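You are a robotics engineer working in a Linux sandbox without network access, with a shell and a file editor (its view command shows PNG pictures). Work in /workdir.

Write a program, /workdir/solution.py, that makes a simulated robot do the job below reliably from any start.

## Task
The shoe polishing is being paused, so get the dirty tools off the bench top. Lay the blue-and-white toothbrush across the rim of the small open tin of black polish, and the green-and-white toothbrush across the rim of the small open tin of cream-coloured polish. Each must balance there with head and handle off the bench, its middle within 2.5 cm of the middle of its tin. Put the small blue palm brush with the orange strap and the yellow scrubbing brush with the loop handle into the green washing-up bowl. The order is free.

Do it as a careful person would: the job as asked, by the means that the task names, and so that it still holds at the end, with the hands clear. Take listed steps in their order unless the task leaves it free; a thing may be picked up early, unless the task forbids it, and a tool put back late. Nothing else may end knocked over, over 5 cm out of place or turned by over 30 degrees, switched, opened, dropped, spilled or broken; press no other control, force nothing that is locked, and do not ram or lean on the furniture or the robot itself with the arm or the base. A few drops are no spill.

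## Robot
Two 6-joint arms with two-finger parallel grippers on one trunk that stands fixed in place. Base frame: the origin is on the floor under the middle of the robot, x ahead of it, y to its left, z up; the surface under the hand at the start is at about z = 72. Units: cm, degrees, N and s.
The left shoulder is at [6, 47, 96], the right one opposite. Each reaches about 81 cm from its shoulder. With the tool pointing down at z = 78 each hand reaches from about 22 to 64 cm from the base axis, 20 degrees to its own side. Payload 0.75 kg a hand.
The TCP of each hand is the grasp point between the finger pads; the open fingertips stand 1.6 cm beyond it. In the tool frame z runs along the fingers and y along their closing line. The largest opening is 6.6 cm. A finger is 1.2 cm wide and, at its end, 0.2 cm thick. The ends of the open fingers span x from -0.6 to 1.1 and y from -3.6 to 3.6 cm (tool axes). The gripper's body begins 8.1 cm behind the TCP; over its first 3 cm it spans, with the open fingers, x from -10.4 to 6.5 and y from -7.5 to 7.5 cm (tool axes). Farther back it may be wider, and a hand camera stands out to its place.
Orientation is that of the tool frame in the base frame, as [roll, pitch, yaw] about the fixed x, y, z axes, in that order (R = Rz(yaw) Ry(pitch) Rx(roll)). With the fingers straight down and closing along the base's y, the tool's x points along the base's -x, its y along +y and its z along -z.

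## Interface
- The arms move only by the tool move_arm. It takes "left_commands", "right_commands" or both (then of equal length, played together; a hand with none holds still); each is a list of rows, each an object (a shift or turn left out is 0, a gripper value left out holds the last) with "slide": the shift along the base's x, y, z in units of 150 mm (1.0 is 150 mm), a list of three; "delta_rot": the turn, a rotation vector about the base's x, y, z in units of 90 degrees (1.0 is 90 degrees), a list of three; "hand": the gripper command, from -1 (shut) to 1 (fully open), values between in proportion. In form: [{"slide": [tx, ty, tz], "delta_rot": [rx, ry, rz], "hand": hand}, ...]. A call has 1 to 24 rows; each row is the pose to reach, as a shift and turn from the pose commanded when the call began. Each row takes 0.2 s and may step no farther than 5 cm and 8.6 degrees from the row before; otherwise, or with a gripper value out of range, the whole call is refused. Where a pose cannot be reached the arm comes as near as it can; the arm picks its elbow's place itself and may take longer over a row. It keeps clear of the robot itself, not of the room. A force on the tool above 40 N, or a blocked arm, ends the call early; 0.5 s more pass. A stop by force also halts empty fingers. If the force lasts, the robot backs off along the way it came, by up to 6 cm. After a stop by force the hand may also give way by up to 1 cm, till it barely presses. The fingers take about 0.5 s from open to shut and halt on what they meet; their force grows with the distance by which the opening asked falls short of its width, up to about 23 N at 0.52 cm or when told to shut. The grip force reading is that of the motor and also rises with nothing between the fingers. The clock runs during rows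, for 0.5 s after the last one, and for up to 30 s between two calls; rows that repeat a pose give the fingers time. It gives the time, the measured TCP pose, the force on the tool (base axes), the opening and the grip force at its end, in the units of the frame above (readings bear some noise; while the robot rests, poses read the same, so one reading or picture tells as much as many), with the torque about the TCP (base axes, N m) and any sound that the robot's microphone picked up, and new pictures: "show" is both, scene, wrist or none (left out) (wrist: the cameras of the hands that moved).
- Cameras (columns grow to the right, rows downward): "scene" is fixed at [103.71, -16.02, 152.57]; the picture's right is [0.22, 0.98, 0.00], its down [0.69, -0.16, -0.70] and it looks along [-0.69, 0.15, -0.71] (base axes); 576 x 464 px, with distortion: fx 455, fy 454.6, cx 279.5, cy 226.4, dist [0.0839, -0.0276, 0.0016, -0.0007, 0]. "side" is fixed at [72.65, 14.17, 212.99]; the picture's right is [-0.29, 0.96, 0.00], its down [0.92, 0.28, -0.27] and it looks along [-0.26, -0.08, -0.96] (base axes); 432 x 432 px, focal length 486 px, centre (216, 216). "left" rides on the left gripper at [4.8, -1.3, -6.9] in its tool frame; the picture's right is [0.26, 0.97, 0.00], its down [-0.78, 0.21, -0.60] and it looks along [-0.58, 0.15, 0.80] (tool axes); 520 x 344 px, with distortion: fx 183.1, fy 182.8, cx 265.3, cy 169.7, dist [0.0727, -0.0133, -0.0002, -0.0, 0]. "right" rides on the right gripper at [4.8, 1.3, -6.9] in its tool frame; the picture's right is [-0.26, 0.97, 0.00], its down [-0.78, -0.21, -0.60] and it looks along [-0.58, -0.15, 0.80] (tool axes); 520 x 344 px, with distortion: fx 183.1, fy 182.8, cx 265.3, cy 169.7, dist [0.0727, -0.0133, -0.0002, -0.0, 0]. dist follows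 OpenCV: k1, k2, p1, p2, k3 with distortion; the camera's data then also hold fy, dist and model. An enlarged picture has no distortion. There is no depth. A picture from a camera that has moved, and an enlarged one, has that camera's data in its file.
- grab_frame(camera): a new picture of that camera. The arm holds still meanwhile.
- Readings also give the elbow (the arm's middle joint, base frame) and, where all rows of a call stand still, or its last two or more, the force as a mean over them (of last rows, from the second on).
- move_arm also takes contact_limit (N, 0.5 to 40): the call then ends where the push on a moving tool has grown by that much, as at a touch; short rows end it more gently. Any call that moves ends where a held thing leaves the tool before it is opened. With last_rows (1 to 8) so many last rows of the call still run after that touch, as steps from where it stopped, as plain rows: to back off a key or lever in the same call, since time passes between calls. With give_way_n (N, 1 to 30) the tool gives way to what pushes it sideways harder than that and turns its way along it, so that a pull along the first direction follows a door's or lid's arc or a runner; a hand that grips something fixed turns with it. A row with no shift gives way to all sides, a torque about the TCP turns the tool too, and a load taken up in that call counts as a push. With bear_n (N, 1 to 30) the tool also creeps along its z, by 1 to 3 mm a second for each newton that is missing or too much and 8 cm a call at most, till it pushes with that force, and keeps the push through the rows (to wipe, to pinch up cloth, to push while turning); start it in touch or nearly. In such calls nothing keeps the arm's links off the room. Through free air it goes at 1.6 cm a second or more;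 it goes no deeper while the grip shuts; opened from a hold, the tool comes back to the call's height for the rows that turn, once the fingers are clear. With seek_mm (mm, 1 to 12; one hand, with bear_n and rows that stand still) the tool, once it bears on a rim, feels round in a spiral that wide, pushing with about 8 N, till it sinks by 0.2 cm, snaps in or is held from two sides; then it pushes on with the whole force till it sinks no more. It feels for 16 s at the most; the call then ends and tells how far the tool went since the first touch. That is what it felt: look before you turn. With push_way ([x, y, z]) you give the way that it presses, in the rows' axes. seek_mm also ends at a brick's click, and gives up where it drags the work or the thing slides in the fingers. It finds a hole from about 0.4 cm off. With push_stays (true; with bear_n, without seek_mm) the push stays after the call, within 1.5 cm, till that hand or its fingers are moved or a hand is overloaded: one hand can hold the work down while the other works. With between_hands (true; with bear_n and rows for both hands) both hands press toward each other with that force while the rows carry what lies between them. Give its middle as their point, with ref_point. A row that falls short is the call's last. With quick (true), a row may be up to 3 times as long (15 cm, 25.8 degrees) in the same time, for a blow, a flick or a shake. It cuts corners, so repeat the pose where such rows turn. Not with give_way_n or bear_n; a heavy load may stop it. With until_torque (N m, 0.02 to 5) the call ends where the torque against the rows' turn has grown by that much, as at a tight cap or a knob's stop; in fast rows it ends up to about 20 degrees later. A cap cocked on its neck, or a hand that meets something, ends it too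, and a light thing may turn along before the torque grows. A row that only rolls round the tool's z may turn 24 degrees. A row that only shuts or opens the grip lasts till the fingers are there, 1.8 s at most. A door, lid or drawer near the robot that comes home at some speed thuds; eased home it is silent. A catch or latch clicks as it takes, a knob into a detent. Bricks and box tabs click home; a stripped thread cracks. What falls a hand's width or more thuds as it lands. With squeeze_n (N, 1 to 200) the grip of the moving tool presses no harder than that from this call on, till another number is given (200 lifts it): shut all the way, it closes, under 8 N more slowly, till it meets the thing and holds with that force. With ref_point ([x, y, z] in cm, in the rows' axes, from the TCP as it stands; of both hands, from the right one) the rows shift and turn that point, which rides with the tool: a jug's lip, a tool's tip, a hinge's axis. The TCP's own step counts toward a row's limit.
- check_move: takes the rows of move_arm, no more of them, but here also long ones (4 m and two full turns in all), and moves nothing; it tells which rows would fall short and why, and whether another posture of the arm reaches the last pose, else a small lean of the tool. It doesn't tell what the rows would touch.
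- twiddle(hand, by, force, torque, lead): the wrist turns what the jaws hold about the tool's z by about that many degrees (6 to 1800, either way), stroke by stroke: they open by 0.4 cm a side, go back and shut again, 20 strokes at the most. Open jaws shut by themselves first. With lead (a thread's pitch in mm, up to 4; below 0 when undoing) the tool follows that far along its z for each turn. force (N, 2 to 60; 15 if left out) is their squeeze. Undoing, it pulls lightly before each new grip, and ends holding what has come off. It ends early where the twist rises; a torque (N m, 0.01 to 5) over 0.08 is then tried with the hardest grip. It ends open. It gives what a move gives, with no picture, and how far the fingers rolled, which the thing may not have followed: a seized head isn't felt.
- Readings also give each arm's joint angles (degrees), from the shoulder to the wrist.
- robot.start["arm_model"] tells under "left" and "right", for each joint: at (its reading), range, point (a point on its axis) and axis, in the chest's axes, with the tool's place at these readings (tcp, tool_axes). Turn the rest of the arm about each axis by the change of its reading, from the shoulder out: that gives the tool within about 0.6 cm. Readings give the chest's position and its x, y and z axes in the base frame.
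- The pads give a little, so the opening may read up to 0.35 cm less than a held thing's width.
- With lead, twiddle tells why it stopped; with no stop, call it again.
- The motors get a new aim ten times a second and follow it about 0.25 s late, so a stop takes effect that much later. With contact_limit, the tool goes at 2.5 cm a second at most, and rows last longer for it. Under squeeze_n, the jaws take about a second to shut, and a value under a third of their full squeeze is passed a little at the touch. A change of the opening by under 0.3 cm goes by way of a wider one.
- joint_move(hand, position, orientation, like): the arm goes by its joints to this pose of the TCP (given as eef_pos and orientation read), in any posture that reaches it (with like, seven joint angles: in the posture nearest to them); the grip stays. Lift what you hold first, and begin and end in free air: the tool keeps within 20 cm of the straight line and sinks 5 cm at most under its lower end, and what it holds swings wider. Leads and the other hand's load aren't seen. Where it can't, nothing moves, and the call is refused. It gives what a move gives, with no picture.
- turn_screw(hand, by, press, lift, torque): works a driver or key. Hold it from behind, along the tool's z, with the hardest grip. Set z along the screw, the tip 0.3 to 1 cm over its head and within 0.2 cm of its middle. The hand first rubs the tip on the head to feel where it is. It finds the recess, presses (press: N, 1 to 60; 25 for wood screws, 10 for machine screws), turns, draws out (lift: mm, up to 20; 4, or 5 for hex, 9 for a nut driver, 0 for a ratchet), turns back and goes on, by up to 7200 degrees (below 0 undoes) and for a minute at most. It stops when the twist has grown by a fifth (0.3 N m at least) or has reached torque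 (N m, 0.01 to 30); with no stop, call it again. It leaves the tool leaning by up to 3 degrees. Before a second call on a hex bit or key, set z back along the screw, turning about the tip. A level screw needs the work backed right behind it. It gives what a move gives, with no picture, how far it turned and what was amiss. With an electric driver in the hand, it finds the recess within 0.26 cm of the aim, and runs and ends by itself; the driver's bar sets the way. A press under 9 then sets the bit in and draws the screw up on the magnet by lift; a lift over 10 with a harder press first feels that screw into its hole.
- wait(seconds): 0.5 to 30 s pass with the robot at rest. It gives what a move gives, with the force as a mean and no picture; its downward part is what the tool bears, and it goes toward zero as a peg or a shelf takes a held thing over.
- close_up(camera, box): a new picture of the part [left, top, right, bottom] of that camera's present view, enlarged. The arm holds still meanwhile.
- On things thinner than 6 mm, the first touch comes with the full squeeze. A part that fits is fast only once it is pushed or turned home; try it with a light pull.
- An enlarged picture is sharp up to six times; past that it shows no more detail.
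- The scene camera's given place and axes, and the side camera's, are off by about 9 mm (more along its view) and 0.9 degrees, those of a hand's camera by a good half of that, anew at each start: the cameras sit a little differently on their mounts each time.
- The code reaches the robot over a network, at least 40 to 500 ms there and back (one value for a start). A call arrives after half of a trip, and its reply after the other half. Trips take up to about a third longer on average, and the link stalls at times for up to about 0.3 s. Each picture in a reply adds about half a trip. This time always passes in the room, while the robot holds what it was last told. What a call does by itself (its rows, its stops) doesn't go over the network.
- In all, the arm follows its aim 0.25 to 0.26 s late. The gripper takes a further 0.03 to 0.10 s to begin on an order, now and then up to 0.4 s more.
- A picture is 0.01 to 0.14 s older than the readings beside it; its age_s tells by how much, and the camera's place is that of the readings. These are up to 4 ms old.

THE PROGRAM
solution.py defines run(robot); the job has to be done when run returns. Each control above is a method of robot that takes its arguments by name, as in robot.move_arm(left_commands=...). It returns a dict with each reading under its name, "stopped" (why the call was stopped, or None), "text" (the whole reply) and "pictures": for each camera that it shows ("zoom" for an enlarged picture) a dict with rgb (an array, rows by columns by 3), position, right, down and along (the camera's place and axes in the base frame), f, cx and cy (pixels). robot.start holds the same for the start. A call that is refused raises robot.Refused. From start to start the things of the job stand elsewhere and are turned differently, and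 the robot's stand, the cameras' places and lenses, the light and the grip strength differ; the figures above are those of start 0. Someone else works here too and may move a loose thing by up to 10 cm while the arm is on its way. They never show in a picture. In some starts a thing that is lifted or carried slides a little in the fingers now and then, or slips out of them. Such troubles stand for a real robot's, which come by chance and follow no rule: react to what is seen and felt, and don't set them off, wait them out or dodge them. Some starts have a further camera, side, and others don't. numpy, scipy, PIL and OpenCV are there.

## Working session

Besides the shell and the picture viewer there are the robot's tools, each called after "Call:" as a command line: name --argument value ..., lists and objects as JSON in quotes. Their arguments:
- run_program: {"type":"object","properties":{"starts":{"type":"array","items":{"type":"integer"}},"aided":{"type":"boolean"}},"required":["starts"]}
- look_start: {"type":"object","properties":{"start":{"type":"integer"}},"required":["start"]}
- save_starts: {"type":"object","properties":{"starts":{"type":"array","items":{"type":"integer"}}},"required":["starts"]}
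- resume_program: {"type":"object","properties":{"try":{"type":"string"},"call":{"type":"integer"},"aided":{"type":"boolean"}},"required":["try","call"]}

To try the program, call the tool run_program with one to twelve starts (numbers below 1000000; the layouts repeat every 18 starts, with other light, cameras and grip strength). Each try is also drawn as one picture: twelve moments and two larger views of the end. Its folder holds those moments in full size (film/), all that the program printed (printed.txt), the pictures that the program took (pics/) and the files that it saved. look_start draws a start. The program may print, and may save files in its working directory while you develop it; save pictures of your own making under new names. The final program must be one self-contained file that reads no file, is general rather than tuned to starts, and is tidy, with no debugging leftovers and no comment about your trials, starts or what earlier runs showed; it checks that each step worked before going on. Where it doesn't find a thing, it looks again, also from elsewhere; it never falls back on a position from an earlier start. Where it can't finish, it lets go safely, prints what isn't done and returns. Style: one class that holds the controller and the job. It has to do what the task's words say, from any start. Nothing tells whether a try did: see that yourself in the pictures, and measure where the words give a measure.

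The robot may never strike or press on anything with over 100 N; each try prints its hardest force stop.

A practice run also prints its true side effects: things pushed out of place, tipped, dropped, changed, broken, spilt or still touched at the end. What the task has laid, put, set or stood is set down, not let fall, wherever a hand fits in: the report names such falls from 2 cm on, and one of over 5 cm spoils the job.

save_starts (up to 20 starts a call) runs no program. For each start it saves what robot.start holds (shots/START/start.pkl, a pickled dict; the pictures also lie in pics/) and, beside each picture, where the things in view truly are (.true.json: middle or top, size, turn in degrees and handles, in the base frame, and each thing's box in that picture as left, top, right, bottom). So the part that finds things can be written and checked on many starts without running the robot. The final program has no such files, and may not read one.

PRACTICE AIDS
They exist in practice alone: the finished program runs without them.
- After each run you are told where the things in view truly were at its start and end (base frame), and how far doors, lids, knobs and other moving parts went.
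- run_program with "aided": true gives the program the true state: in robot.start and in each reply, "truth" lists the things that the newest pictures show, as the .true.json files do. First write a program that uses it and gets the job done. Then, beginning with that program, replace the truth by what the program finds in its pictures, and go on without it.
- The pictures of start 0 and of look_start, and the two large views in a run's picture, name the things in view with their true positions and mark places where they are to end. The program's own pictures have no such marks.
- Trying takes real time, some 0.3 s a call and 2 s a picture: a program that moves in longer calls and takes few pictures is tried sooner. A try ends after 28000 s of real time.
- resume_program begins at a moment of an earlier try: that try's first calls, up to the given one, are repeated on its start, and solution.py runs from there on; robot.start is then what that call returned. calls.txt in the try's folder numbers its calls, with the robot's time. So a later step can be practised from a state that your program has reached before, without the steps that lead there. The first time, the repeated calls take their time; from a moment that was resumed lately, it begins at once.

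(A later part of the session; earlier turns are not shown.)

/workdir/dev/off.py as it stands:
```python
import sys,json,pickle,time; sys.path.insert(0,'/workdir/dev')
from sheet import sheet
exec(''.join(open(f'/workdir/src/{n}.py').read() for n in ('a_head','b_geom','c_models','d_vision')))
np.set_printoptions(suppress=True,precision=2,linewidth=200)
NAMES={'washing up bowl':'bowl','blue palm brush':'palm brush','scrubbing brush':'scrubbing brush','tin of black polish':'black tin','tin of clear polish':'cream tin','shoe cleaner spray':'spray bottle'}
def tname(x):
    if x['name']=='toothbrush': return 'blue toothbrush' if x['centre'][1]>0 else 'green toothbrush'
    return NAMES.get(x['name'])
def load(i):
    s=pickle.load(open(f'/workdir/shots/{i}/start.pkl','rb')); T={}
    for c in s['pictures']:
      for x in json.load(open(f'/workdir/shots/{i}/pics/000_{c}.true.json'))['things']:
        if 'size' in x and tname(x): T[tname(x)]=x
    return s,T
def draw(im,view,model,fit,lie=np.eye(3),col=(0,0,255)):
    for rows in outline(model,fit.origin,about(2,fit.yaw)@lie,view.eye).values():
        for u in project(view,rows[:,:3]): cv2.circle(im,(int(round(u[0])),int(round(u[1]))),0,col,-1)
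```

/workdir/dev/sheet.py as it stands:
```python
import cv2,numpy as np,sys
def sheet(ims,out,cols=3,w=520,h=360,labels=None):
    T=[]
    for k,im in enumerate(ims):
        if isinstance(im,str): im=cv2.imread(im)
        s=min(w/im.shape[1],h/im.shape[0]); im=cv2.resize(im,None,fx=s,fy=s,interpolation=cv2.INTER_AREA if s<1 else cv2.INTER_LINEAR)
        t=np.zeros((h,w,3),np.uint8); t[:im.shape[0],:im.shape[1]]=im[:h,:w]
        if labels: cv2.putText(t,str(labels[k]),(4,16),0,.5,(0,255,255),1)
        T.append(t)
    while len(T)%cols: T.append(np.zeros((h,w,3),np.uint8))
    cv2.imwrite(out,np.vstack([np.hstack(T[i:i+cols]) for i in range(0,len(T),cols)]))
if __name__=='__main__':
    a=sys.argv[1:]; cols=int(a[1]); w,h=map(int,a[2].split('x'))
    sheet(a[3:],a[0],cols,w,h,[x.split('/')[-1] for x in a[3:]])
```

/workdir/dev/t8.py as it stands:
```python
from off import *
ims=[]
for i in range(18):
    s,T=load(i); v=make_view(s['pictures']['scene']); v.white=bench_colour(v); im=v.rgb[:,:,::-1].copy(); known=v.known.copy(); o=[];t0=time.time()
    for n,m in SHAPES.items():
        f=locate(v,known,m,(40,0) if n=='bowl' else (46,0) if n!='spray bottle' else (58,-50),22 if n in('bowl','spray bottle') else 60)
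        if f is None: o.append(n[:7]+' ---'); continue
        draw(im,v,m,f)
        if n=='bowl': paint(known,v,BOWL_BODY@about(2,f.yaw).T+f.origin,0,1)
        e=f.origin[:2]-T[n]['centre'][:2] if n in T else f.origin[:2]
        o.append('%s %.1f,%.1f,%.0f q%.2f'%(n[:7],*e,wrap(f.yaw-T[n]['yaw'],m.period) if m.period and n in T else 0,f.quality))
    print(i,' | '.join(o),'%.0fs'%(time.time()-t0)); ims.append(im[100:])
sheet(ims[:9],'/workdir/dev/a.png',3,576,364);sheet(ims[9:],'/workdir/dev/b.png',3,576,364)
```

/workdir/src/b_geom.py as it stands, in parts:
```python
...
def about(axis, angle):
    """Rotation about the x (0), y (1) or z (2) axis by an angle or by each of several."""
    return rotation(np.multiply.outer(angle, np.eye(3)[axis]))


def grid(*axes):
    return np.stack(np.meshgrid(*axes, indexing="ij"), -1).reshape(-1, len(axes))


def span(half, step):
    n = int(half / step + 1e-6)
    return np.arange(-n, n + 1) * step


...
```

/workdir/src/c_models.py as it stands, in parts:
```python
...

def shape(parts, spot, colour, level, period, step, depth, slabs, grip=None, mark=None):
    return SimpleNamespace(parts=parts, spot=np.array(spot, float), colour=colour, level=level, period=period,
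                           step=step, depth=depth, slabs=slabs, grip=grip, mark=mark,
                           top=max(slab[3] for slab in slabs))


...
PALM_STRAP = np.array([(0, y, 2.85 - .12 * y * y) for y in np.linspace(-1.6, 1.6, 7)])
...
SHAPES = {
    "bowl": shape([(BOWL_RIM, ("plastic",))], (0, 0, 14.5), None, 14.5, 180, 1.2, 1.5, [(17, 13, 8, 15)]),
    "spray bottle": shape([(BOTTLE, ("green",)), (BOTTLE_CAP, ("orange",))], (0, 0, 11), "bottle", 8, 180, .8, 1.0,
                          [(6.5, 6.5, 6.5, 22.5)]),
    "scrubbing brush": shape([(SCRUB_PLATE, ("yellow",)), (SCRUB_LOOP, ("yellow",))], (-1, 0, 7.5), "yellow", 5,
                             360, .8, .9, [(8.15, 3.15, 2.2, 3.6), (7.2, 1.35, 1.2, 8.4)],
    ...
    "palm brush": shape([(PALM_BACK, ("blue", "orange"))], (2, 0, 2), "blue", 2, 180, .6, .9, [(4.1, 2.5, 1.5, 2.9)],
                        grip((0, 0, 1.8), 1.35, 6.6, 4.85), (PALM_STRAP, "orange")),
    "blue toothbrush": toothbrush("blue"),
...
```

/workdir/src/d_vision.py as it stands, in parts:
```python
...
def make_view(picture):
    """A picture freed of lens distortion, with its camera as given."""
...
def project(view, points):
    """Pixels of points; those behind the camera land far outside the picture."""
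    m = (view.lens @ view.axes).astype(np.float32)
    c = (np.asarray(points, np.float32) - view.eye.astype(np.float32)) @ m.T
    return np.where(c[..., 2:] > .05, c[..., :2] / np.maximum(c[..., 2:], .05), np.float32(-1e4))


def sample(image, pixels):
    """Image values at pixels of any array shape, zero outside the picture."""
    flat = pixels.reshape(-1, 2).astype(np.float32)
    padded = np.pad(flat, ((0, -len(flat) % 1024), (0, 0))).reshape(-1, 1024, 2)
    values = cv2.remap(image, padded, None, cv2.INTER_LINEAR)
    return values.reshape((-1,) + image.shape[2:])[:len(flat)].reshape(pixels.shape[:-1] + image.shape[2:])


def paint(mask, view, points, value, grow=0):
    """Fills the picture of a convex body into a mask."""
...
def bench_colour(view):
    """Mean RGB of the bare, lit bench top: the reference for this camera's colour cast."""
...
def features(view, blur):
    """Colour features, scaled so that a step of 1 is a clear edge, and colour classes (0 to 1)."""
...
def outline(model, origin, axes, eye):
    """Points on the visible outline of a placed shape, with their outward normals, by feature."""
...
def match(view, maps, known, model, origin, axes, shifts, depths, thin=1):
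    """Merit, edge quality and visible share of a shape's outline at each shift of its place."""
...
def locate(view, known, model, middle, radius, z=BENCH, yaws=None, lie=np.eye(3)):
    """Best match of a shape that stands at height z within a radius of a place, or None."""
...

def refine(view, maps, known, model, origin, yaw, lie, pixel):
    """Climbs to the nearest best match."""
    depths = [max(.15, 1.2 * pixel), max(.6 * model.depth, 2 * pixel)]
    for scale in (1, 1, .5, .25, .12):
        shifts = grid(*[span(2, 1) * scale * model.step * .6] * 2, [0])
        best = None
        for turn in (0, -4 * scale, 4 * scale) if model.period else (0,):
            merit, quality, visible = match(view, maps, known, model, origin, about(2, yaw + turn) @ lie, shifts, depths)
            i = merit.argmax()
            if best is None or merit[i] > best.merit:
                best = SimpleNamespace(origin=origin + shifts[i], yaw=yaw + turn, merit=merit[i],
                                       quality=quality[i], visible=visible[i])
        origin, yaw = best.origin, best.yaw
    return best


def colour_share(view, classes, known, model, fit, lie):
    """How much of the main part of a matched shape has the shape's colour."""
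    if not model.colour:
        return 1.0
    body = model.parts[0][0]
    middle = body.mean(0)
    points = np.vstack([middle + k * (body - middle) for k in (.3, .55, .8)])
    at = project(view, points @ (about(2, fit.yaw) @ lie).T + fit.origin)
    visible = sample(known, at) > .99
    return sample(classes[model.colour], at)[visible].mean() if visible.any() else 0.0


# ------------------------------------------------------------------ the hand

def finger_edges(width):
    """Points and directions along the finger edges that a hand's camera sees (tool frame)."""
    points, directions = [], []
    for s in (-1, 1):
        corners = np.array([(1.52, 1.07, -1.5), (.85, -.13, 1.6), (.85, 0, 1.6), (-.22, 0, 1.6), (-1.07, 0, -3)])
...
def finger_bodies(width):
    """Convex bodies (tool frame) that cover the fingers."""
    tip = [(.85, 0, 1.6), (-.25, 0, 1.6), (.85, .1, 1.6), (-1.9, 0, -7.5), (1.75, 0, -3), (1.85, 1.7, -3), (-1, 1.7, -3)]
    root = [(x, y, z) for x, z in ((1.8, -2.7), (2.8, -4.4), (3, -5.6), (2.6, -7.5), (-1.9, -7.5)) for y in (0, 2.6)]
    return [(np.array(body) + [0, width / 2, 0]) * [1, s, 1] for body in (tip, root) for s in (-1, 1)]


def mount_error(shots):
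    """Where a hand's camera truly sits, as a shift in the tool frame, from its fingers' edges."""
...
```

View /workdir/start0/pics/000_scene.png

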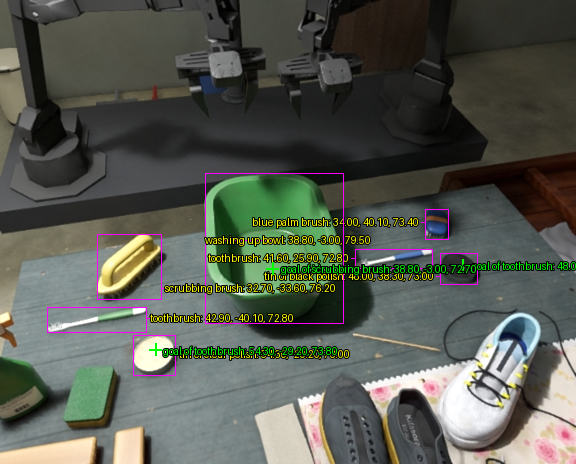

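```bash
cd /workdir/dev; sed -i 's/BOWL_BODY/np.vstack([BOWL_RIM,BOWL_FOOT])/' t8.py; python3 t8.py
cat > t11.py <<'E'
from off import *
M=pickle.load(open('mount.pkl','rb')); k=0; D=[]; ims=[]
for i in range(18):
    s,T=load(i)
    for h in('left','right'):
        v=make_view(s['pictures'][h]); P=np.array(s[h+'_eef_pos']); R=Rotation.from_euler('xyz',s[h+'_orientation'],degrees=True).as_matrix()
        t0=time.time(); m=mount_error([(v,P,R,s[h+'_gripper_width'])]); D.append(m-M[k]); k+=1
        if i<6:
            v.eye=v.eye+R@m; mask=v.known.copy()
            for b in finger_bodies(6.6): paint(mask,v,b@R.T+P,0,2)
            im=v.rgb[:,:,::-1].copy(); im[mask==0]=im[mask==0]//2+np.array([0,0,100],'u1'); ims.append(im)
print(np.array(D).std(0),np.abs(D).max(0),time.time()-t0); sheet(ims,'c.png',4,416,276)
E
python3 t11.py
```

```text
0 bowl 0.3,-0.7,1 q0.82 | spray b 57.0,-51.6,0 q0.62 | scrubbi 1.0,-0.6,2 q0.79 | palm br 0.2,-1.1,2 q0.88 | blue to 0.2,-0.8,1 q0.88 | green t 0.9,-0.5,1 q0.77 | black t 0.1,-0.9,0 q0.82 | cream t 0.7,-0.3,0 q0.92 4s
1 bowl -1.9,-0.4,-3 q0.71 | spray b --- | scrubbi 0.6,0.3,-2 q0.66 | palm br -1.4,-0.4,2 q0.85 | blue to -1.4,-0.2,1 q0.88 | green t -1.0,-0.6,1 q0.77 | black t -1.3,-0.3,0 q0.86 | cream t -0.9,-0.3,0 q0.94 4s
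2 bowl 0.8,1.1,10 q0.59 | spray b 63.4,-53.7,0 q0.68 | scrubbi --- | palm br 1.3,0.5,-1 q0.88 | blue to 0.8,0.5,1 q0.86 | green t 1.5,2.4,0 q0.72 | black t 0.7,1.0,0 q0.84 | cream t 1.0,2.4,0 q0.89 4s
3 bowl 0.4,1.7,-0 q0.79 | spray b 62.5,-53.9,0 q0.69 | scrubbi 1.5,2.3,-0 q0.81 | palm br 0.2,2.0,0 q0.84 | blue to 0.3,2.2,2 q0.87 | green t 1.1,2.2,1 q0.80 | black t 0.2,2.1,0 q0.84 | cream t 0.8,2.0,0 q0.95 4s
4 bowl -2.1,-0.1,2 q0.63 | spray b --- | scrubbi -1.9,-1.3,0 q0.82 | palm br -2.5,-0.4,0 q0.84 | blue to -2.7,0.2,1 q0.86 | green t -1.7,-1.0,1 q0.82 | black t -2.5,-0.1,0 q0.81 | cream t -1.5,-0.9,0 q0.92 4s
5 bowl -3.5,-3.4,-4 q0.58 | spray b --- | scrubbi -1.9,-4.3,0 q0.73 | palm br -2.0,-2.6,-4 q0.87 | blue to -1.9,-2.4,0 q0.86 | green t -1.6,-3.7,0 q0.73 | black t -1.4,-2.2,0 q0.85 | cream t -1.1,-3.1,0 q0.91 5s
6 bowl -1.2,-0.5,0 q0.73 | spray b 57.6,-52.3,0 q0.66 | scrubbi -0.6,-0.8,0 q0.84 | palm br -0.8,-0.1,-3 q0.87 | blue to -1.1,0.3,1 q0.89 | green t -0.4,-0.7,1 q0.82 | black t -1.1,0.1,0 q0.79 | cream t -0.3,-0.3,0 q0.94 5s
7 bowl -0.0,1.8,-1 q0.80 | spray b --- | scrubbi 0.5,3.0,2 q0.80 | palm br 0.1,1.8,6 q0.88 | blue to -0.0,1.9,0 q0.88 | green t -0.0,2.6,0 q0.81 | black t 0.0,1.6,0 q0.80 | cream t -0.3,2.4,0 q0.94 5s
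8 bowl 0.4,0.7,0 q0.72 | spray b 58.1,-45.4,0 q0.74 | scrubbi 3.3,2.0,-1 q0.65 | palm br -0.0,1.1,0 q0.87 | blue to -0.3,1.5,2 q0.86 | green t 1.5,1.0,1 q0.73 | black t 0.1,1.4,0 q0.84 | cream t 1.2,1.1,0 q0.88 5s
9 bowl --- | spray b 58.2,-54.5,0 q0.77 | scrubbi 0.4,-1.9,3 q0.66 | palm br 0.9,-0.3,-2 q0.84 | blue to 1.0,-0.2,0 q0.89 | green t 0.3,-2.1,-0 q0.72 | black t 1.1,-0.2,0 q0.84 | cream t 0.8,-1.6,0 q0.86 8s
10 bowl -3.3,0.6,-2 q0.62 | spray b --- | scrubbi -2.3,0.1,2 q0.79 | palm br -4.1,2.9,-0 q0.85 | blue to -3.3,2.7,1 q0.82 | green t -2.2,0.3,1 q0.86 | black t -2.6,1.6,0 q0.78 | cream t -2.0,0.5,0 q0.93 3s
11 bowl 0.8,-1.5,0 q0.90 | spray b --- | scrubbi 1.8,-1.3,1 q0.83 | palm br 1.0,-2.3,5 q0.87 | blue to 0.9,-2.0,0 q0.87 | green t 1.5,-1.2,1 q0.85 | black t 0.7,-2.0,0 q0.84 | cream t 1.3,-1.1,0 q0.96 4s
12 bowl 0.1,2.2,-0 q0.70 | spray b --- | scrubbi 0.6,1.3,-1 q0.90 | palm br 0.6,2.2,-3 q0.83 | blue to 0.7,2.7,0 q0.86 | green t 0.5,1.4,0 q0.86 | black t 0.8,1.9,0 q0.79 | cream t 0.6,1.2,0 q0.95 4s
13 bowl 1.2,0.5,-0 q0.78 | spray b --- | scrubbi 1.4,1.6,-1 q0.80 | palm br 1.6,0.4,-4 q0.83 | blue to 1.4,0.4,0 q0.90 | green t 1.0,1.2,-0 q0.74 | black t 1.4,0.3,0 q0.86 | cream t 0.8,1.1,0 q0.93 5s
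14 bowl -0.6,-1.3,0 q0.81 | spray b --- | scrubbi -0.1,-1.3,2 q0.82 | palm br -0.2,-1.3,-6 q0.86 | blue to -0.4,-1.2,1 q0.87 | green t -0.2,-1.2,0 q0.78 | black t -0.4,-1.2,0 q0.85 | cream t -0.2,-1.0,0 q0.94 4s
15 bowl -0.4,-0.8,1 q0.81 | spray b --- | scrubbi 0.2,-0.2,0 q0.82 | palm br -0.7,-1.0,2 q0.85 | blue to -0.8,-0.8,1 q0.87 | green t 0.0,0.0,1 q0.78 | black t -0.6,-0.9,0 q0.83 | cream t -0.3,-0.2,0 q0.93 4s
16 bowl -2.6,1.1,-4 q0.63 | spray b 57.2,-51.0,0 q0.67 | scrubbi -1.1,1.4,0 q0.83 | palm br -1.2,4.1,-38 q0.69 | blue to -1.4,3.5,1 q0.84 | green t -0.9,1.1,0 q0.77 | black t -0.8,2.5,0 q0.83 | cream t -0.5,1.2,0 q0.93 6s
17 bowl 0.1,0.1,-0 q0.60 | spray b 56.7,-46.9,0 q0.60 | scrubbi -0.5,0.4,0 q0.65 | palm br 39.7,12.9,21 q0.91 | blue to -0.6,0.9,0 q0.88 | green t -0.5,-0.2,0 q0.77 | black t -33.6,-25.4,0 q0.85 | cream t -0.3,0.4,0 q0.88 5s
[0.02 0.02 0.06] [0.05 0.05 0.14] 0.22411131858825684
```

View /workdir/dev/a.png

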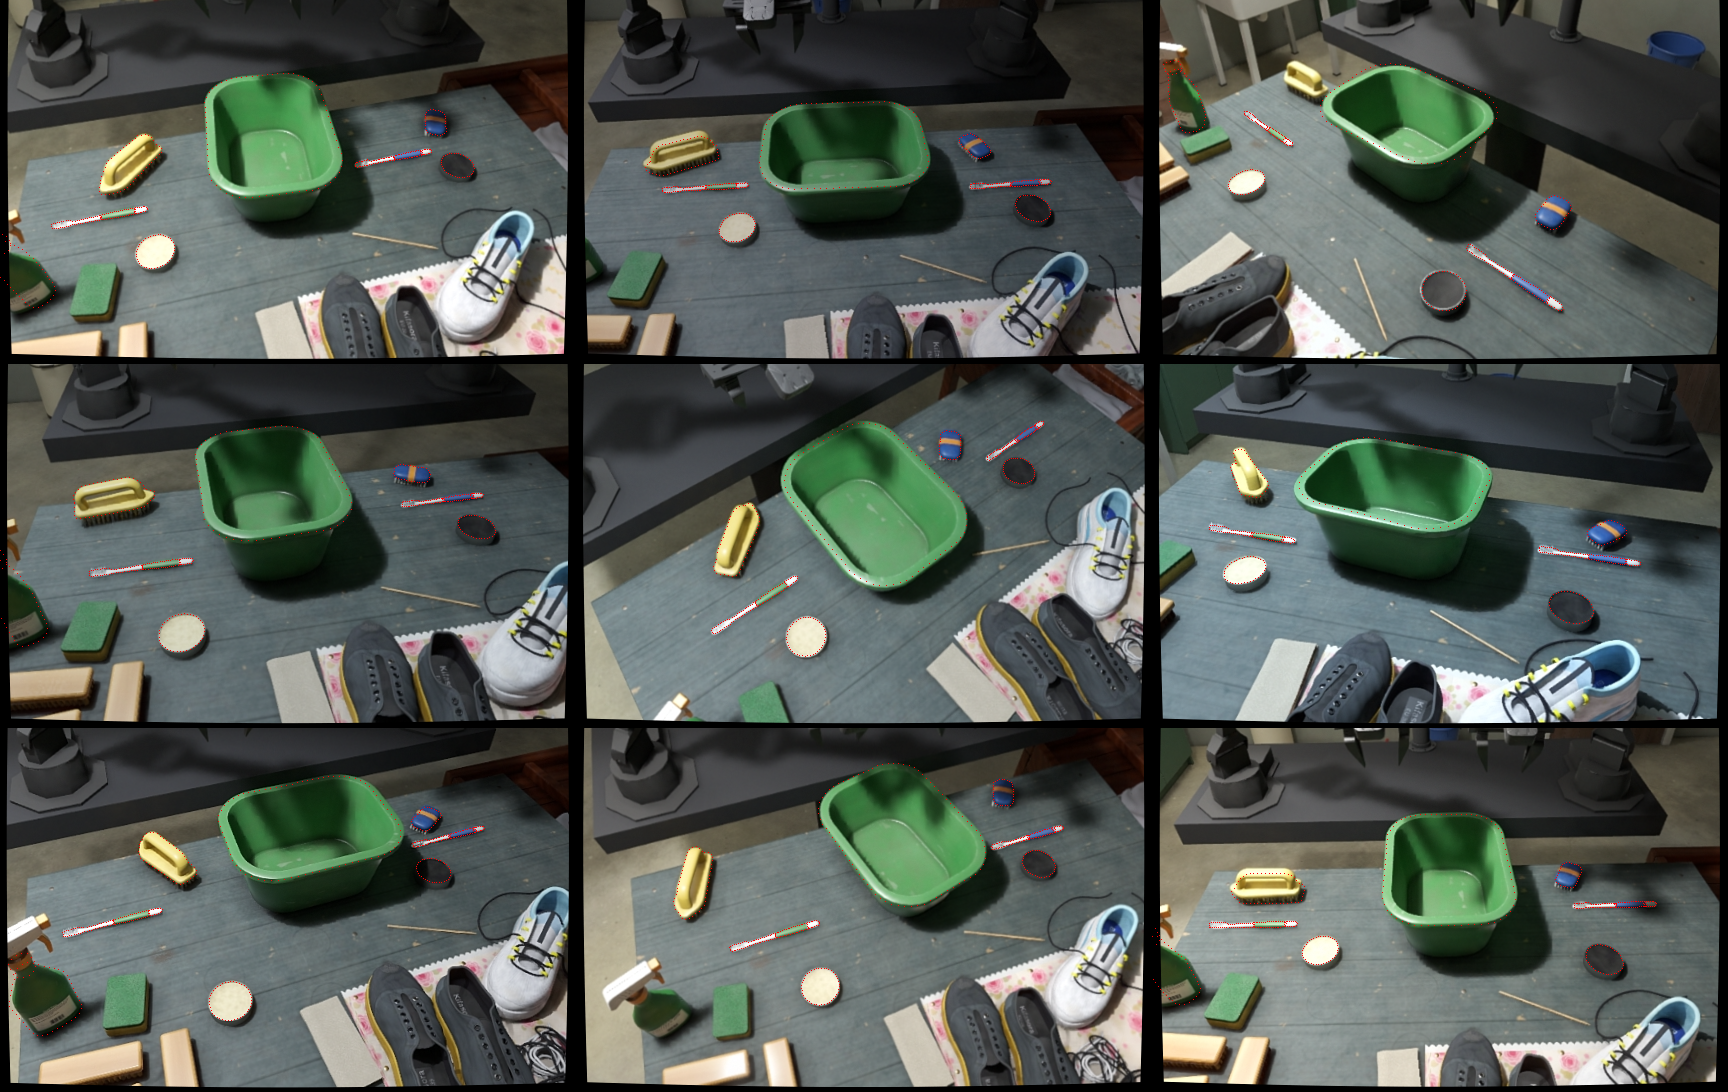

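View /workdir/dev/c.png

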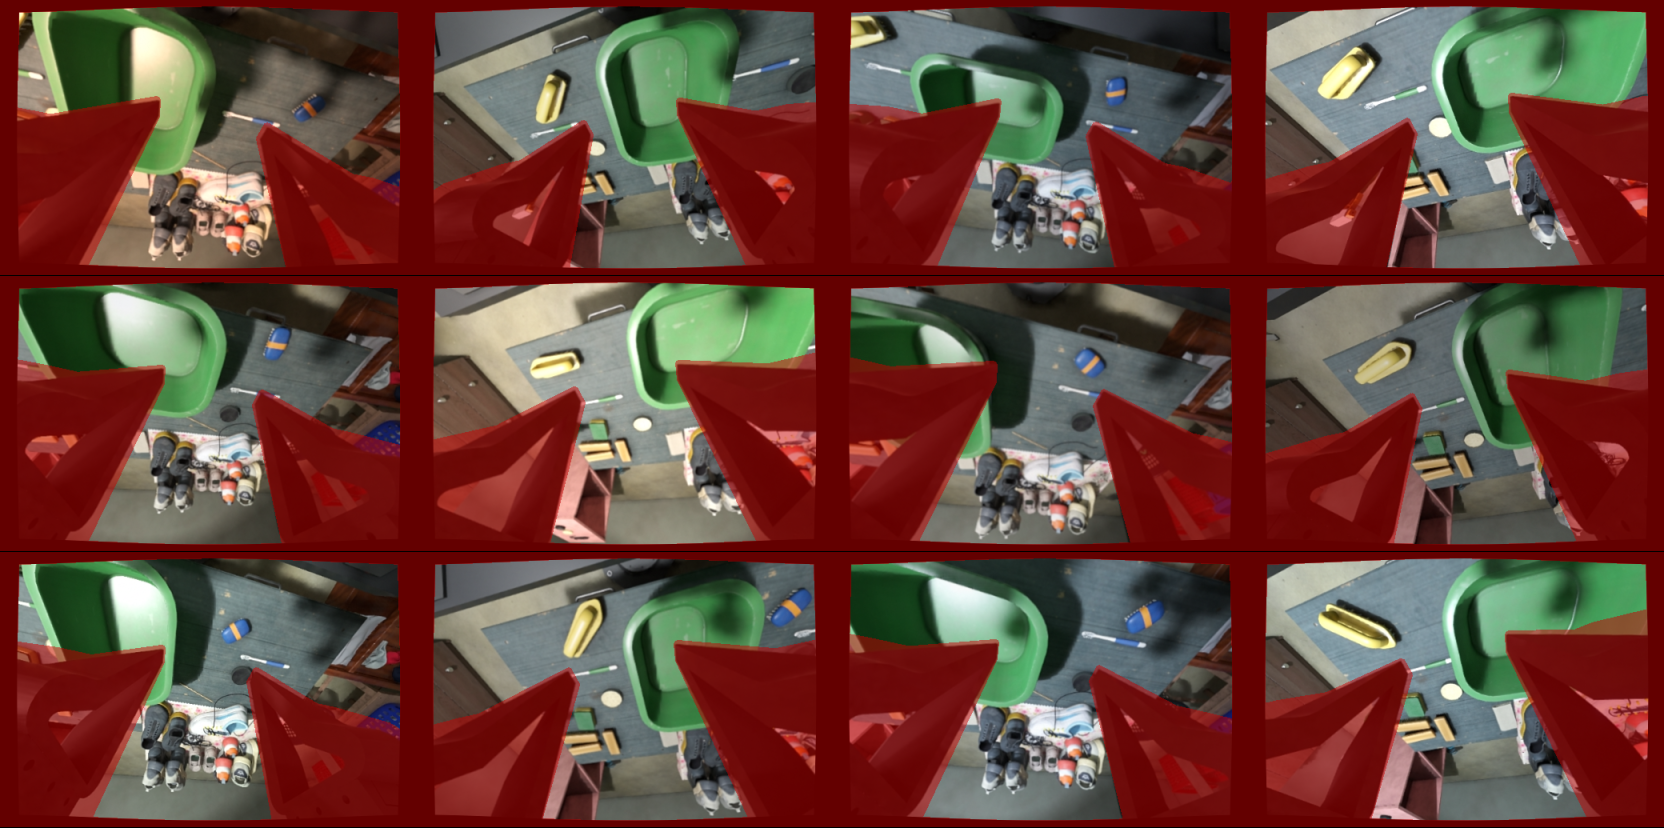

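```bash
cd /workdir/dev; cat > t12.py <<'E'
from off import *
for i in range(18):
    s,T=load(i); print(i,[(n[:6],T[n]['size']) for n in ('bowl','scrubbing brush','palm brush','blue toothbrush','green toothbrush','black tin','cream tin') if n in T], T['bowl']['yaw'],T['bowl']['centre'])
ims=[]
for i in (1,2,4,5,9,17):
    s,T=load(i); v=make_view(s['pictures']['scene']); v.white=bench_colour(v); e,c=features(v,.7)
    u=project(v,np.array(T['bowl']['centre'])).astype(int); x0,y0=max(0,u[0]-110),max(0,u[1]-110)
    g=cv2.cvtColor(np.clip(e['plastic']*40+60,0,255).astype('u1'),cv2.COLOR_GRAY2BGR)
    for im in (v.rgb[:,:,::-1],g): ims.append(im[y0:y0+200,x0:x0+220].copy())
sheet(ims,'a.png',4,440,400)
E
python3 t12.py
```

```text
0 [('bowl', [34.0, 26.0, 15.0]), ('scrubb', [16.3, 6.3, 8.4]), ('palm b', [8.2, 5.0, 2.9]), ('blue t', [19.0, 1.5, 1.7]), ('green ', [19.0, 1.5, 1.7]), ('black ', [7.4, 7.4, 2.0]), ('cream ', [7.4, 7.4, 2.0])] 175.0 [38.8, -3.0, 79.5]
1 [('bowl', [34.0, 26.0, 15.0]), ('scrubb', [16.3, 6.3, 8.4]), ('palm b', [8.2, 5.0, 2.9]), ('blue t', [19.0, 1.5, 1.7]), ('green ', [19.0, 1.5, 1.7]), ('black ', [7.4, 7.4, 2.0]), ('cream ', [7.4, 7.4, 2.0])] -90.0 [40.0, 0.0, 79.5]
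2 [('bowl', [34.0, 26.0, 15.0]), ('scrubb', [16.3, 6.3, 8.4]), ('palm b', [8.2, 5.0, 2.9]), ('blue t', [19.0, 1.5, 1.7]), ('green ', [19.0, 1.5, 1.7]), ('black ', [7.4, 7.4, 2.0]), ('cream ', [7.4, 7.4, 2.0])] -92.0 [37.5, -6.1, 79.5]
3 [('bowl', [34.0, 26.0, 15.0]), ('scrubb', [16.3, 6.3, 8.4]), ('palm b', [8.2, 5.0, 2.9]), ('blue t', [19.0, 1.5, 1.7]), ('green ', [19.0, 1.5, 1.7]), ('black ', [7.4, 7.4, 2.0]), ('cream ', [7.4, 7.4, 2.0])] 3.0 [45.0, -12.6, 79.5]
4 [('bowl', [34.0, 26.0, 15.0]), ('scrubb', [16.3, 6.3, 8.4]), ('palm b', [8.2, 5.0, 2.9]), ('blue t', [19.0, 1.5, 1.7]), ('green ', [19.0, 1.5, 1.7]), ('black ', [7.4, 7.4, 2.0]), ('cream ', [7.4, 7.4, 2.0])] -179.0 [41.6, 0.8, 79.5]
5 [('bowl', [34.0, 26.0, 15.0]), ('scrubb', [16.3, 6.3, 8.4]), ('palm b', [8.2, 5.0, 2.9]), ('blue t', [19.0, 1.5, 1.7]), ('green ', [19.0, 1.5, 1.7]), ('black ', [7.4, 7.4, 2.0]), ('cream ', [7.4, 7.4, 2.0])] 84.0 [41.9, -0.6, 79.5]
6 [('bowl', [34.0, 26.0, 15.0]), ('scrubb', [16.3, 6.3, 8.4]), ('palm b', [8.2, 5.0, 2.9]), ('blue t', [19.0, 1.5, 1.7]), ('green ', [19.0, 1.5, 1.7]), ('black ', [7.4, 7.4, 2.0]), ('cream ', [7.4, 7.4, 2.0])] -90.0 [40.0, 0.0, 79.5]
7 [('bowl', [34.0, 26.0, 15.0]), ('scrubb', [16.3, 6.3, 8.4]), ('palm b', [8.2, 5.0, 2.9]), ('blue t', [19.0, 1.5, 1.7]), ('green ', [19.0, 1.5, 1.7]), ('black ', [7.4, 7.4, 2.0]), ('cream ', [7.4, 7.4, 2.0])] 15.0 [38.0, 2.0, 79.5]
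8 [('bowl', [34.0, 26.0, 15.0]), ('scrubb', [16.3, 6.3, 8.4]), ('palm b', [8.2, 5.0, 2.9]), ('blue t', [19.0, 1.5, 1.7]), ('green ', [19.0, 1.5, 1.7]), ('black ', [7.4, 7.4, 2.0]), ('cream ', [7.4, 7.4, 2.0])] -179.0 [36.8, 5.5, 79.5]
9 [('bowl', [34.0, 26.0, 15.0]), ('scrubb', [16.3, 6.3, 8.4]), ('palm b', [8.2, 5.0, 2.9]), ('blue t', [19.0, 1.5, 1.7]), ('green ', [19.0, 1.5, 1.7]), ('black ', [7.4, 7.4, 2.0]), ('cream ', [7.4, 7.4, 2.0])] -168.0 [38.2, 3.2, 79.5]
10 [('bowl', [34.0, 26.0, 15.0]), ('scrubb', [16.3, 6.3, 8.4]), ('palm b', [8.2, 5.0, 2.9]), ('blue t', [19.0, 1.5, 1.7]), ('green ', [19.0, 1.5, 1.7]), ('black ', [7.4, 7.4, 2.0]), ('cream ', [7.4, 7.4, 2.0])] 178.0 [38.4, -0.1, 79.5]
11 [('bowl', [34.0, 26.0, 15.0]), ('scrubb', [16.3, 6.3, 8.4]), ('palm b', [8.2, 5.0, 2.9]), ('blue t', [19.0, 1.5, 1.7]), ('green ', [19.0, 1.5, 1.7]), ('black ', [7.4, 7.4, 2.0]), ('cream ', [7.4, 7.4, 2.0])] 96.0 [45.6, -4.1, 79.5]
12 [('bowl', [34.0, 26.0, 15.0]), ('scrubb', [16.3, 6.3, 8.4]), ('palm b', [8.2, 5.0, 2.9]), ('blue t', [19.0, 1.5, 1.7]), ('green ', [19.0, 1.5, 1.7]), ('black ', [7.4, 7.4, 2.0]), ('cream ', [7.4, 7.4, 2.0])] 95.0 [36.7, 3.9, 79.5]
13 [('bowl', [34.0, 26.0, 15.0]), ('scrubb', [16.3, 6.3, 8.4]), ('palm b', [8.2, 5.0, 2.9]), ('blue t', [19.0, 1.5, 1.7]), ('green ', [19.0, 1.5, 1.7]), ('black ', [7.4, 7.4, 2.0]), ('cream ', [7.4, 7.4, 2.0])] -15.0 [43.1, 3.2, 79.5]
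14 [('bowl', [34.0, 26.0, 15.0]), ('scrubb', [16.3, 6.3, 8.4]), ('palm b', [8.2, 5.0, 2.9]), ('blue t', [19.0, 1.5, 1.7]), ('green ', [19.0, 1.5, 1.7]), ('black ', [7.4, 7.4, 2.0]), ('cream ', [7.4, 7.4, 2.0])] -178.0 [39.7, -1.0, 79.5]
15 [('bowl', [34.0, 26.0, 15.0]), ('scrubb', [16.3, 6.3, 8.4]), ('palm b', [8.2, 5.0, 2.9]), ('blue t', [19.0, 1.5, 1.7]), ('green ', [19.0, 1.5, 1.7]), ('black ', [7.4, 7.4, 2.0]), ('cream ', [7.4, 7.4, 2.0])] 96.0 [34.5, 3.2, 79.5]
16 [('bowl', [34.0, 26.0, 15.0]), ('scrubb', [16.3, 6.3, 8.4]), ('palm b', [8.2, 5.0, 2.9]), ('blue t', [19.0, 1.5, 1.7]), ('green ', [19.0, 1.5, 1.7]), ('black ', [7.4, 7.4, 2.0]), ('cream ', [7.4, 7.4, 2.0])] -94.0 [35.0, 0.8, 79.5]
17 [('bowl', [34.0, 26.0, 15.0]), ('scrubb', [16.3, 6.3, 8.4]), ('palm b', [8.2, 5.0, 2.9]), ('blue t', [19.0, 1.5, 1.7]), ('green ', [19.0, 1.5, 1.7]), ('black ', [7.4, 7.4, 2.0]), ('cream ', [7.4, 7.4, 2.0])] 174.0 [37.0, 5.8, 79.5]
```

View /workdir/dev/a.png

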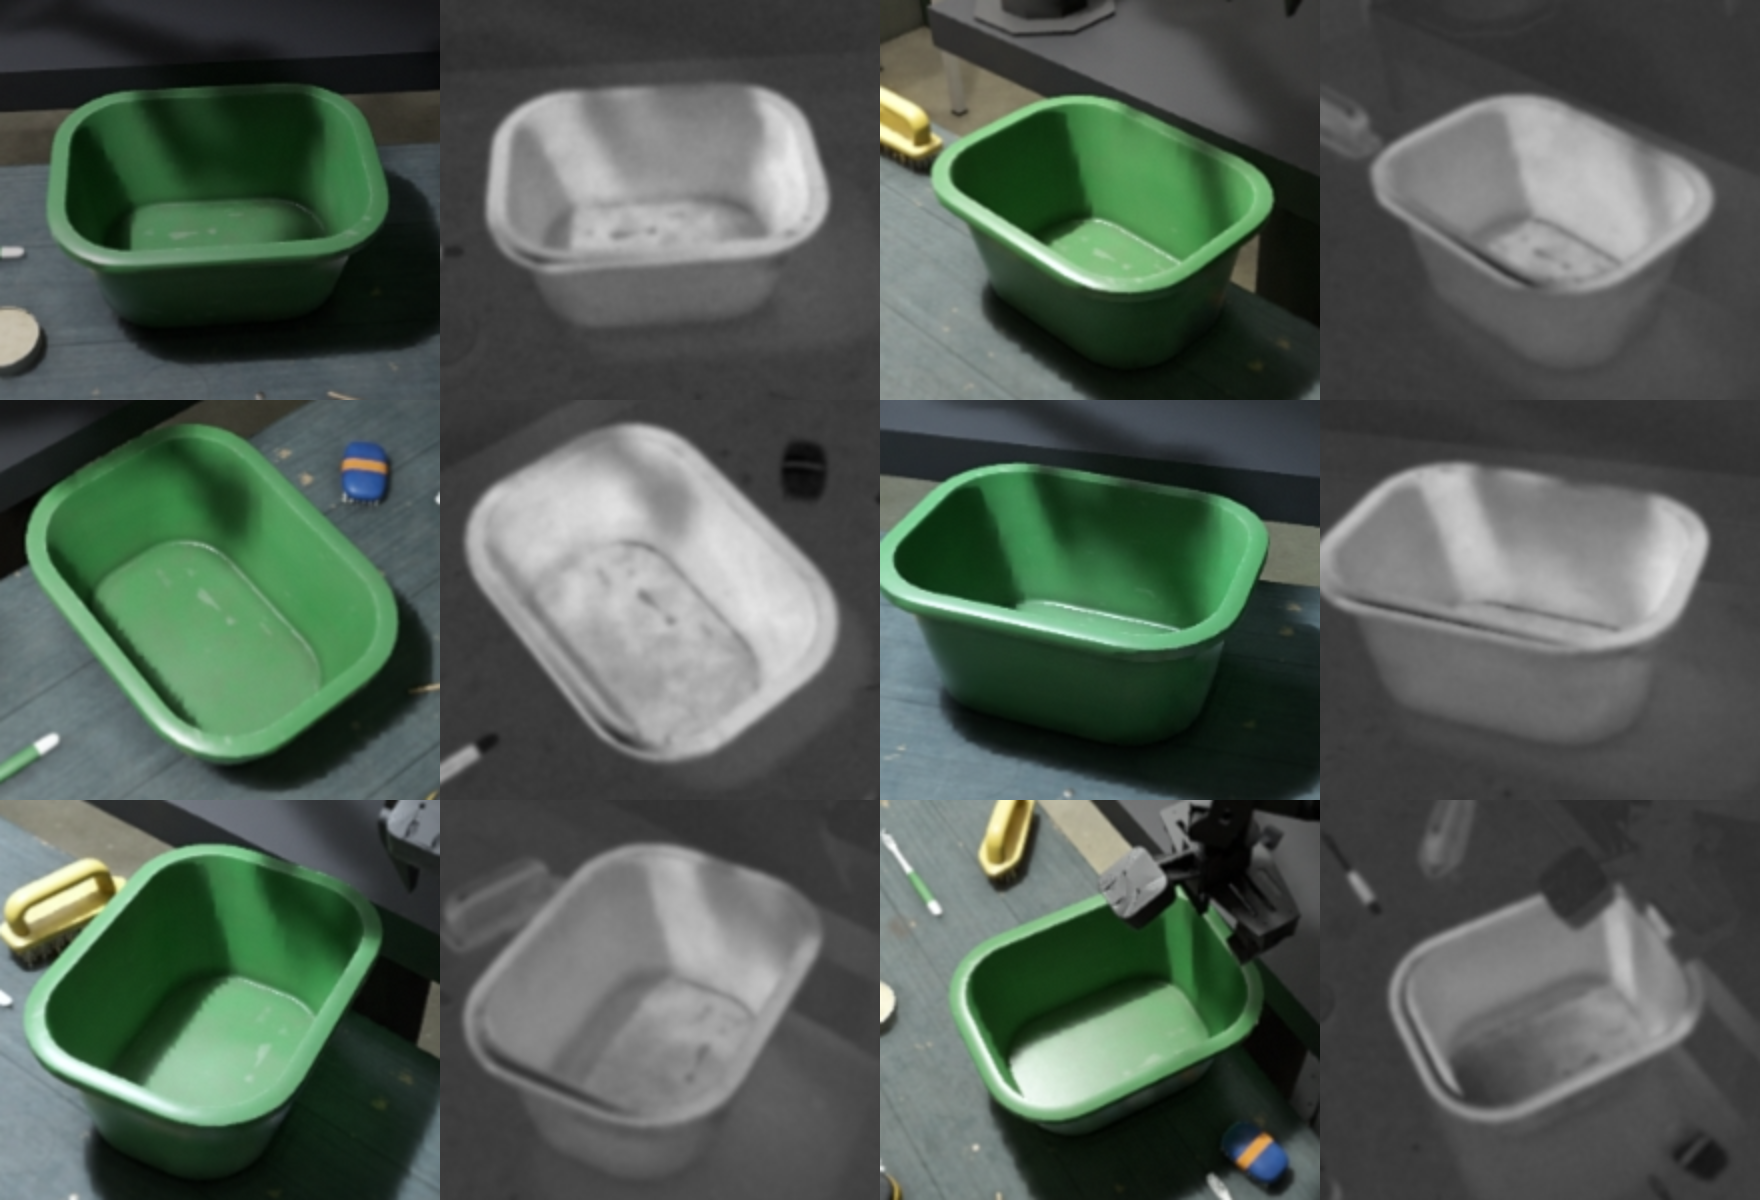

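```bash
cd /workdir; python3 - <<'E'
p='src/d_vision.py'; s=open(p).read()
old=s[s.index('def refine('):s.index('# ------------------------------------------------------------------ the hand')]
new='''def refine(view, maps, known, model, origin, yaw, lie, pixel):
    """Climbs to the nearest best match. A large shape may also seem a little nearer or farther."""
    depths = [max(.15, 1.2 * pixel), max(.6 * model.depth, 2 * pixel)]
    z, loose = origin[2], model.step > 1
    for scale in (1, 1, .5, .5, .25, .12):
        ray = origin + model.level * UP - view.eye
        shifts = grid(*[span(2, 1) * scale * model.step * .6] * 2, [0])
        if loose:
            shifts = np.vstack([shifts + k * scale * ray for k in (0, -.02, .02)])
        best = None
        for turn in (0, -4 * scale, 4 * scale) if model.period else (0,):
            merit, quality, visible = match(view, maps, known, model, origin, about(2, yaw + turn) @ lie, shifts, depths)
            i = merit.argmax()
            if best is None or merit[i] > best.merit:
                best = SimpleNamespace(origin=origin + shifts[i], yaw=yaw + turn, merit=merit[i],
                                       quality=quality[i], visible=visible[i])
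        origin, yaw = best.origin, best.yaw
    ray = origin + model.level * UP - view.eye
    best.origin = origin + ray * (z - origin[2]) / ray[2]
    return best


def colour_share(view, classes, known, model, fit, lie):
    """The least share to which the marked places of a matched shape have their colours."""
    shares = [1.0]
    for points, colour in model.marks:
        at = project(view, points @ (about(2, fit.yaw) @ lie).T + fit.origin)
        visible = sample(known, at) > .99
        if visible.any():
            shares.append(sample(classes[colour], at)[visible].mean())
    return min(shares)


'''
s=s.replace(old,new); open(p,'w').write(s)
p='src/c_models.py'; s=open(p).read()
s=s.replace('''def shape(parts, spot, colour, level, period, step, depth, slabs, grip=None, mark=None):
    return SimpleNamespace(parts=parts, spot=np.array(spot, float), colour=colour, level=level, period=period,
                           step=step, depth=depth, slabs=slabs, grip=grip, mark=mark,
                           top=max(slab[3] for slab in slabs))
''','''def shape(parts, spot, colour, level, period, step, depth, slabs, grip=None, marks=()):
    body = parts[0][0]
    core = np.vstack([body.mean(0) + k * (body - body.mean(0)) for k in (.3, .55, .8)])
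    return SimpleNamespace(parts=parts, spot=np.array(spot, float), colour=colour, level=level, period=period,
                           step=step, depth=depth, slabs=slabs, grip=grip, top=max(slab[3] for slab in slabs),
                           marks=[(core, colour), *marks] if colour else [])
''').replace('(PALM_STRAP, "orange"))','[(PALM_STRAP, "orange")])')
open(p,'w').write(s)
E
cd dev; cat > t13.py <<'E'
from off import *
ims=[];lab=[]
def dbg(v,n,c,r=6,known=None):
    m=SHAPES[n]; mid=np.array([c[0],c[1],72.]); pixel=np.linalg.norm(mid-v.eye)/v.lens[0,0]
    maps,cl=features(v,max(.7,.1/pixel)); return maps,cl,pixel
for i in (2,8,1,17,9,5):
    s,T=load(i); v=make_view(s['pictures']['scene']); v.white=bench_colour(v); n='scrubbing brush'
    g=locate(v,v.known,SHAPES['green toothbrush'],T['green toothbrush']['centre'],8); d=(g.origin-T['green toothbrush']['centre'])*[1,1,0]
    o=np.r_[T[n]['centre'][:2],72]+d; maps,cl,pixel=dbg(v,n,o); k=v.known.astype('f4')
    f=refine(v,maps,k,SHAPES[n],o,T[n]['yaw'],np.eye(3),pixel); cs=colour_share(v,cl,k,SHAPES[n],f,np.eye(3))
    u=project(v,o+4*UP).astype(int); x0,y0=max(0,u[0]-50),max(0,u[1]-40)
    for im in (v.rgb[:,:,::-1],cv2.cvtColor(np.clip(maps['yellow']*30+60,0,255).astype('u1'),cv2.COLOR_GRAY2BGR)):
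        im=cv2.resize(im[y0:y0+80,x0:x0+100],None,fx=4,fy=4,interpolation=cv2.INTER_CUBIC)
        for rows in outline(SHAPES[n],f.origin,about(2,f.yaw),v.eye).values():
            for q in project(v,rows[:,:3]): cv2.circle(im,tuple(((q-[x0,y0]+.5)*4).astype(int)),1,(0,0,255),-1)
        ims.append(im);lab.append('%d q%.2f c%.2f %s'%(i,f.quality,cs,(f.origin-o).round(1)))
sheet(ims,'c.png',4,400,320,lab)
E
python3 t13.py; python3 t8.py | cut -c1-120
```

```text
0 bowl 0.2,-0.7,1 q0.83 | spray b 57.0,-51.6,0 q0.62 | scrubbi 1.0,-0.6,2 q0.79 | palm br 0.2,-1.1,2 q0.88 | blue to 0.2
1 bowl -1.6,-0.5,2 q0.79 | spray b --- | scrubbi 0.6,0.3,-2 q0.66 | palm br -1.4,-0.4,2 q0.85 | blue to -1.4,-0.2,1 q0.8
2 bowl 1.1,1.1,8 q0.66 | spray b 63.4,-53.7,0 q0.69 | scrubbi --- | palm br 1.3,0.5,-1 q0.88 | blue to 0.8,0.5,1 q0.86 |
3 bowl 0.3,1.7,-0 q0.79 | spray b 62.5,-53.9,0 q0.73 | scrubbi 1.5,2.3,-0 q0.81 | palm br 0.2,2.0,0 q0.84 | blue to 0.3,
4 bowl -2.3,-0.5,-0 q0.85 | spray b --- | scrubbi -1.9,-1.3,0 q0.82 | palm br -2.5,-0.4,0 q0.84 | blue to -2.7,0.2,1 q0.
5 bowl -2.4,-3.4,0 q0.70 | spray b --- | scrubbi -1.9,-4.3,0 q0.73 | palm br -2.1,-2.5,-6 q0.87 | blue to -1.9,-2.4,0 q0
6 bowl -1.5,-0.3,1 q0.82 | spray b 57.6,-52.3,0 q0.66 | scrubbi -0.6,-0.8,0 q0.84 | palm br -0.8,-0.1,-3 q0.87 | blue to
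7 bowl -0.0,1.8,-1 q0.81 | spray b --- | scrubbi 0.5,3.0,2 q0.80 | palm br 0.1,1.8,6 q0.88 | blue to -0.0,1.9,0 q0.88 | 
8 bowl 0.1,0.7,0 q0.79 | spray b 58.1,-45.4,0 q0.74 | scrubbi 3.3,2.0,-1 q0.65 | palm br -0.0,1.1,0 q0.87 | blue to -0.3
9 bowl 0.1,-1.4,-0 q0.69 | spray b 58.2,-54.5,0 q0.77 | scrubbi 0.6,-2.0,6 q0.63 | palm br 0.9,-0.3,-2 q0.84 | blue to 1
10 bowl -3.6,1.5,-2 q0.85 | spray b --- | scrubbi -2.3,0.1,2 q0.79 | palm br -3.9,2.9,-4 q0.83 | blue to -3.3,2.7,1 q0.8
11 bowl 0.8,-1.5,0 q0.90 | spray b --- | scrubbi 1.8,-1.3,1 q0.83 | palm br 1.0,-2.3,5 q0.87 | blue to 0.9,-2.0,0 q0.87 
12 bowl 0.2,1.7,-1 q0.82 | spray b --- | scrubbi 0.6,1.3,-1 q0.90 | palm br 0.5,2.2,-4 q0.84 | blue to 0.7,2.7,0 q0.86 |
13 bowl 1.2,0.5,-0 q0.79 | spray b --- | scrubbi 1.4,1.6,-1 q0.80 | palm br 1.6,0.4,-4 q0.83 | blue to 1.4,0.4,0 q0.90 |
14 bowl -0.8,-1.3,0 q0.84 | spray b --- | scrubbi -0.1,-1.3,2 q0.82 | palm br -0.2,-1.3,-6 q0.86 | blue to -0.4,-1.2,1 q
15 bowl -0.5,-0.7,1 q0.81 | spray b --- | scrubbi 0.2,-0.2,0 q0.82 | palm br -0.7,-1.0,2 q0.85 | blue to -0.8,-0.8,1 q0.
16 bowl -2.2,1.9,2 q0.80 | spray b 57.2,-51.0,0 q0.67 | scrubbi -1.1,1.4,0 q0.83 | palm br -1.7,3.3,-12 q0.84 | blue to 
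17 bowl -0.6,0.1,-0 q0.68 | spray b 56.7,-46.9,0 q0.60 | scrubbi -0.5,0.4,0 q0.65 | palm br -0.6,0.9,2 q0.81 | blue to -
```

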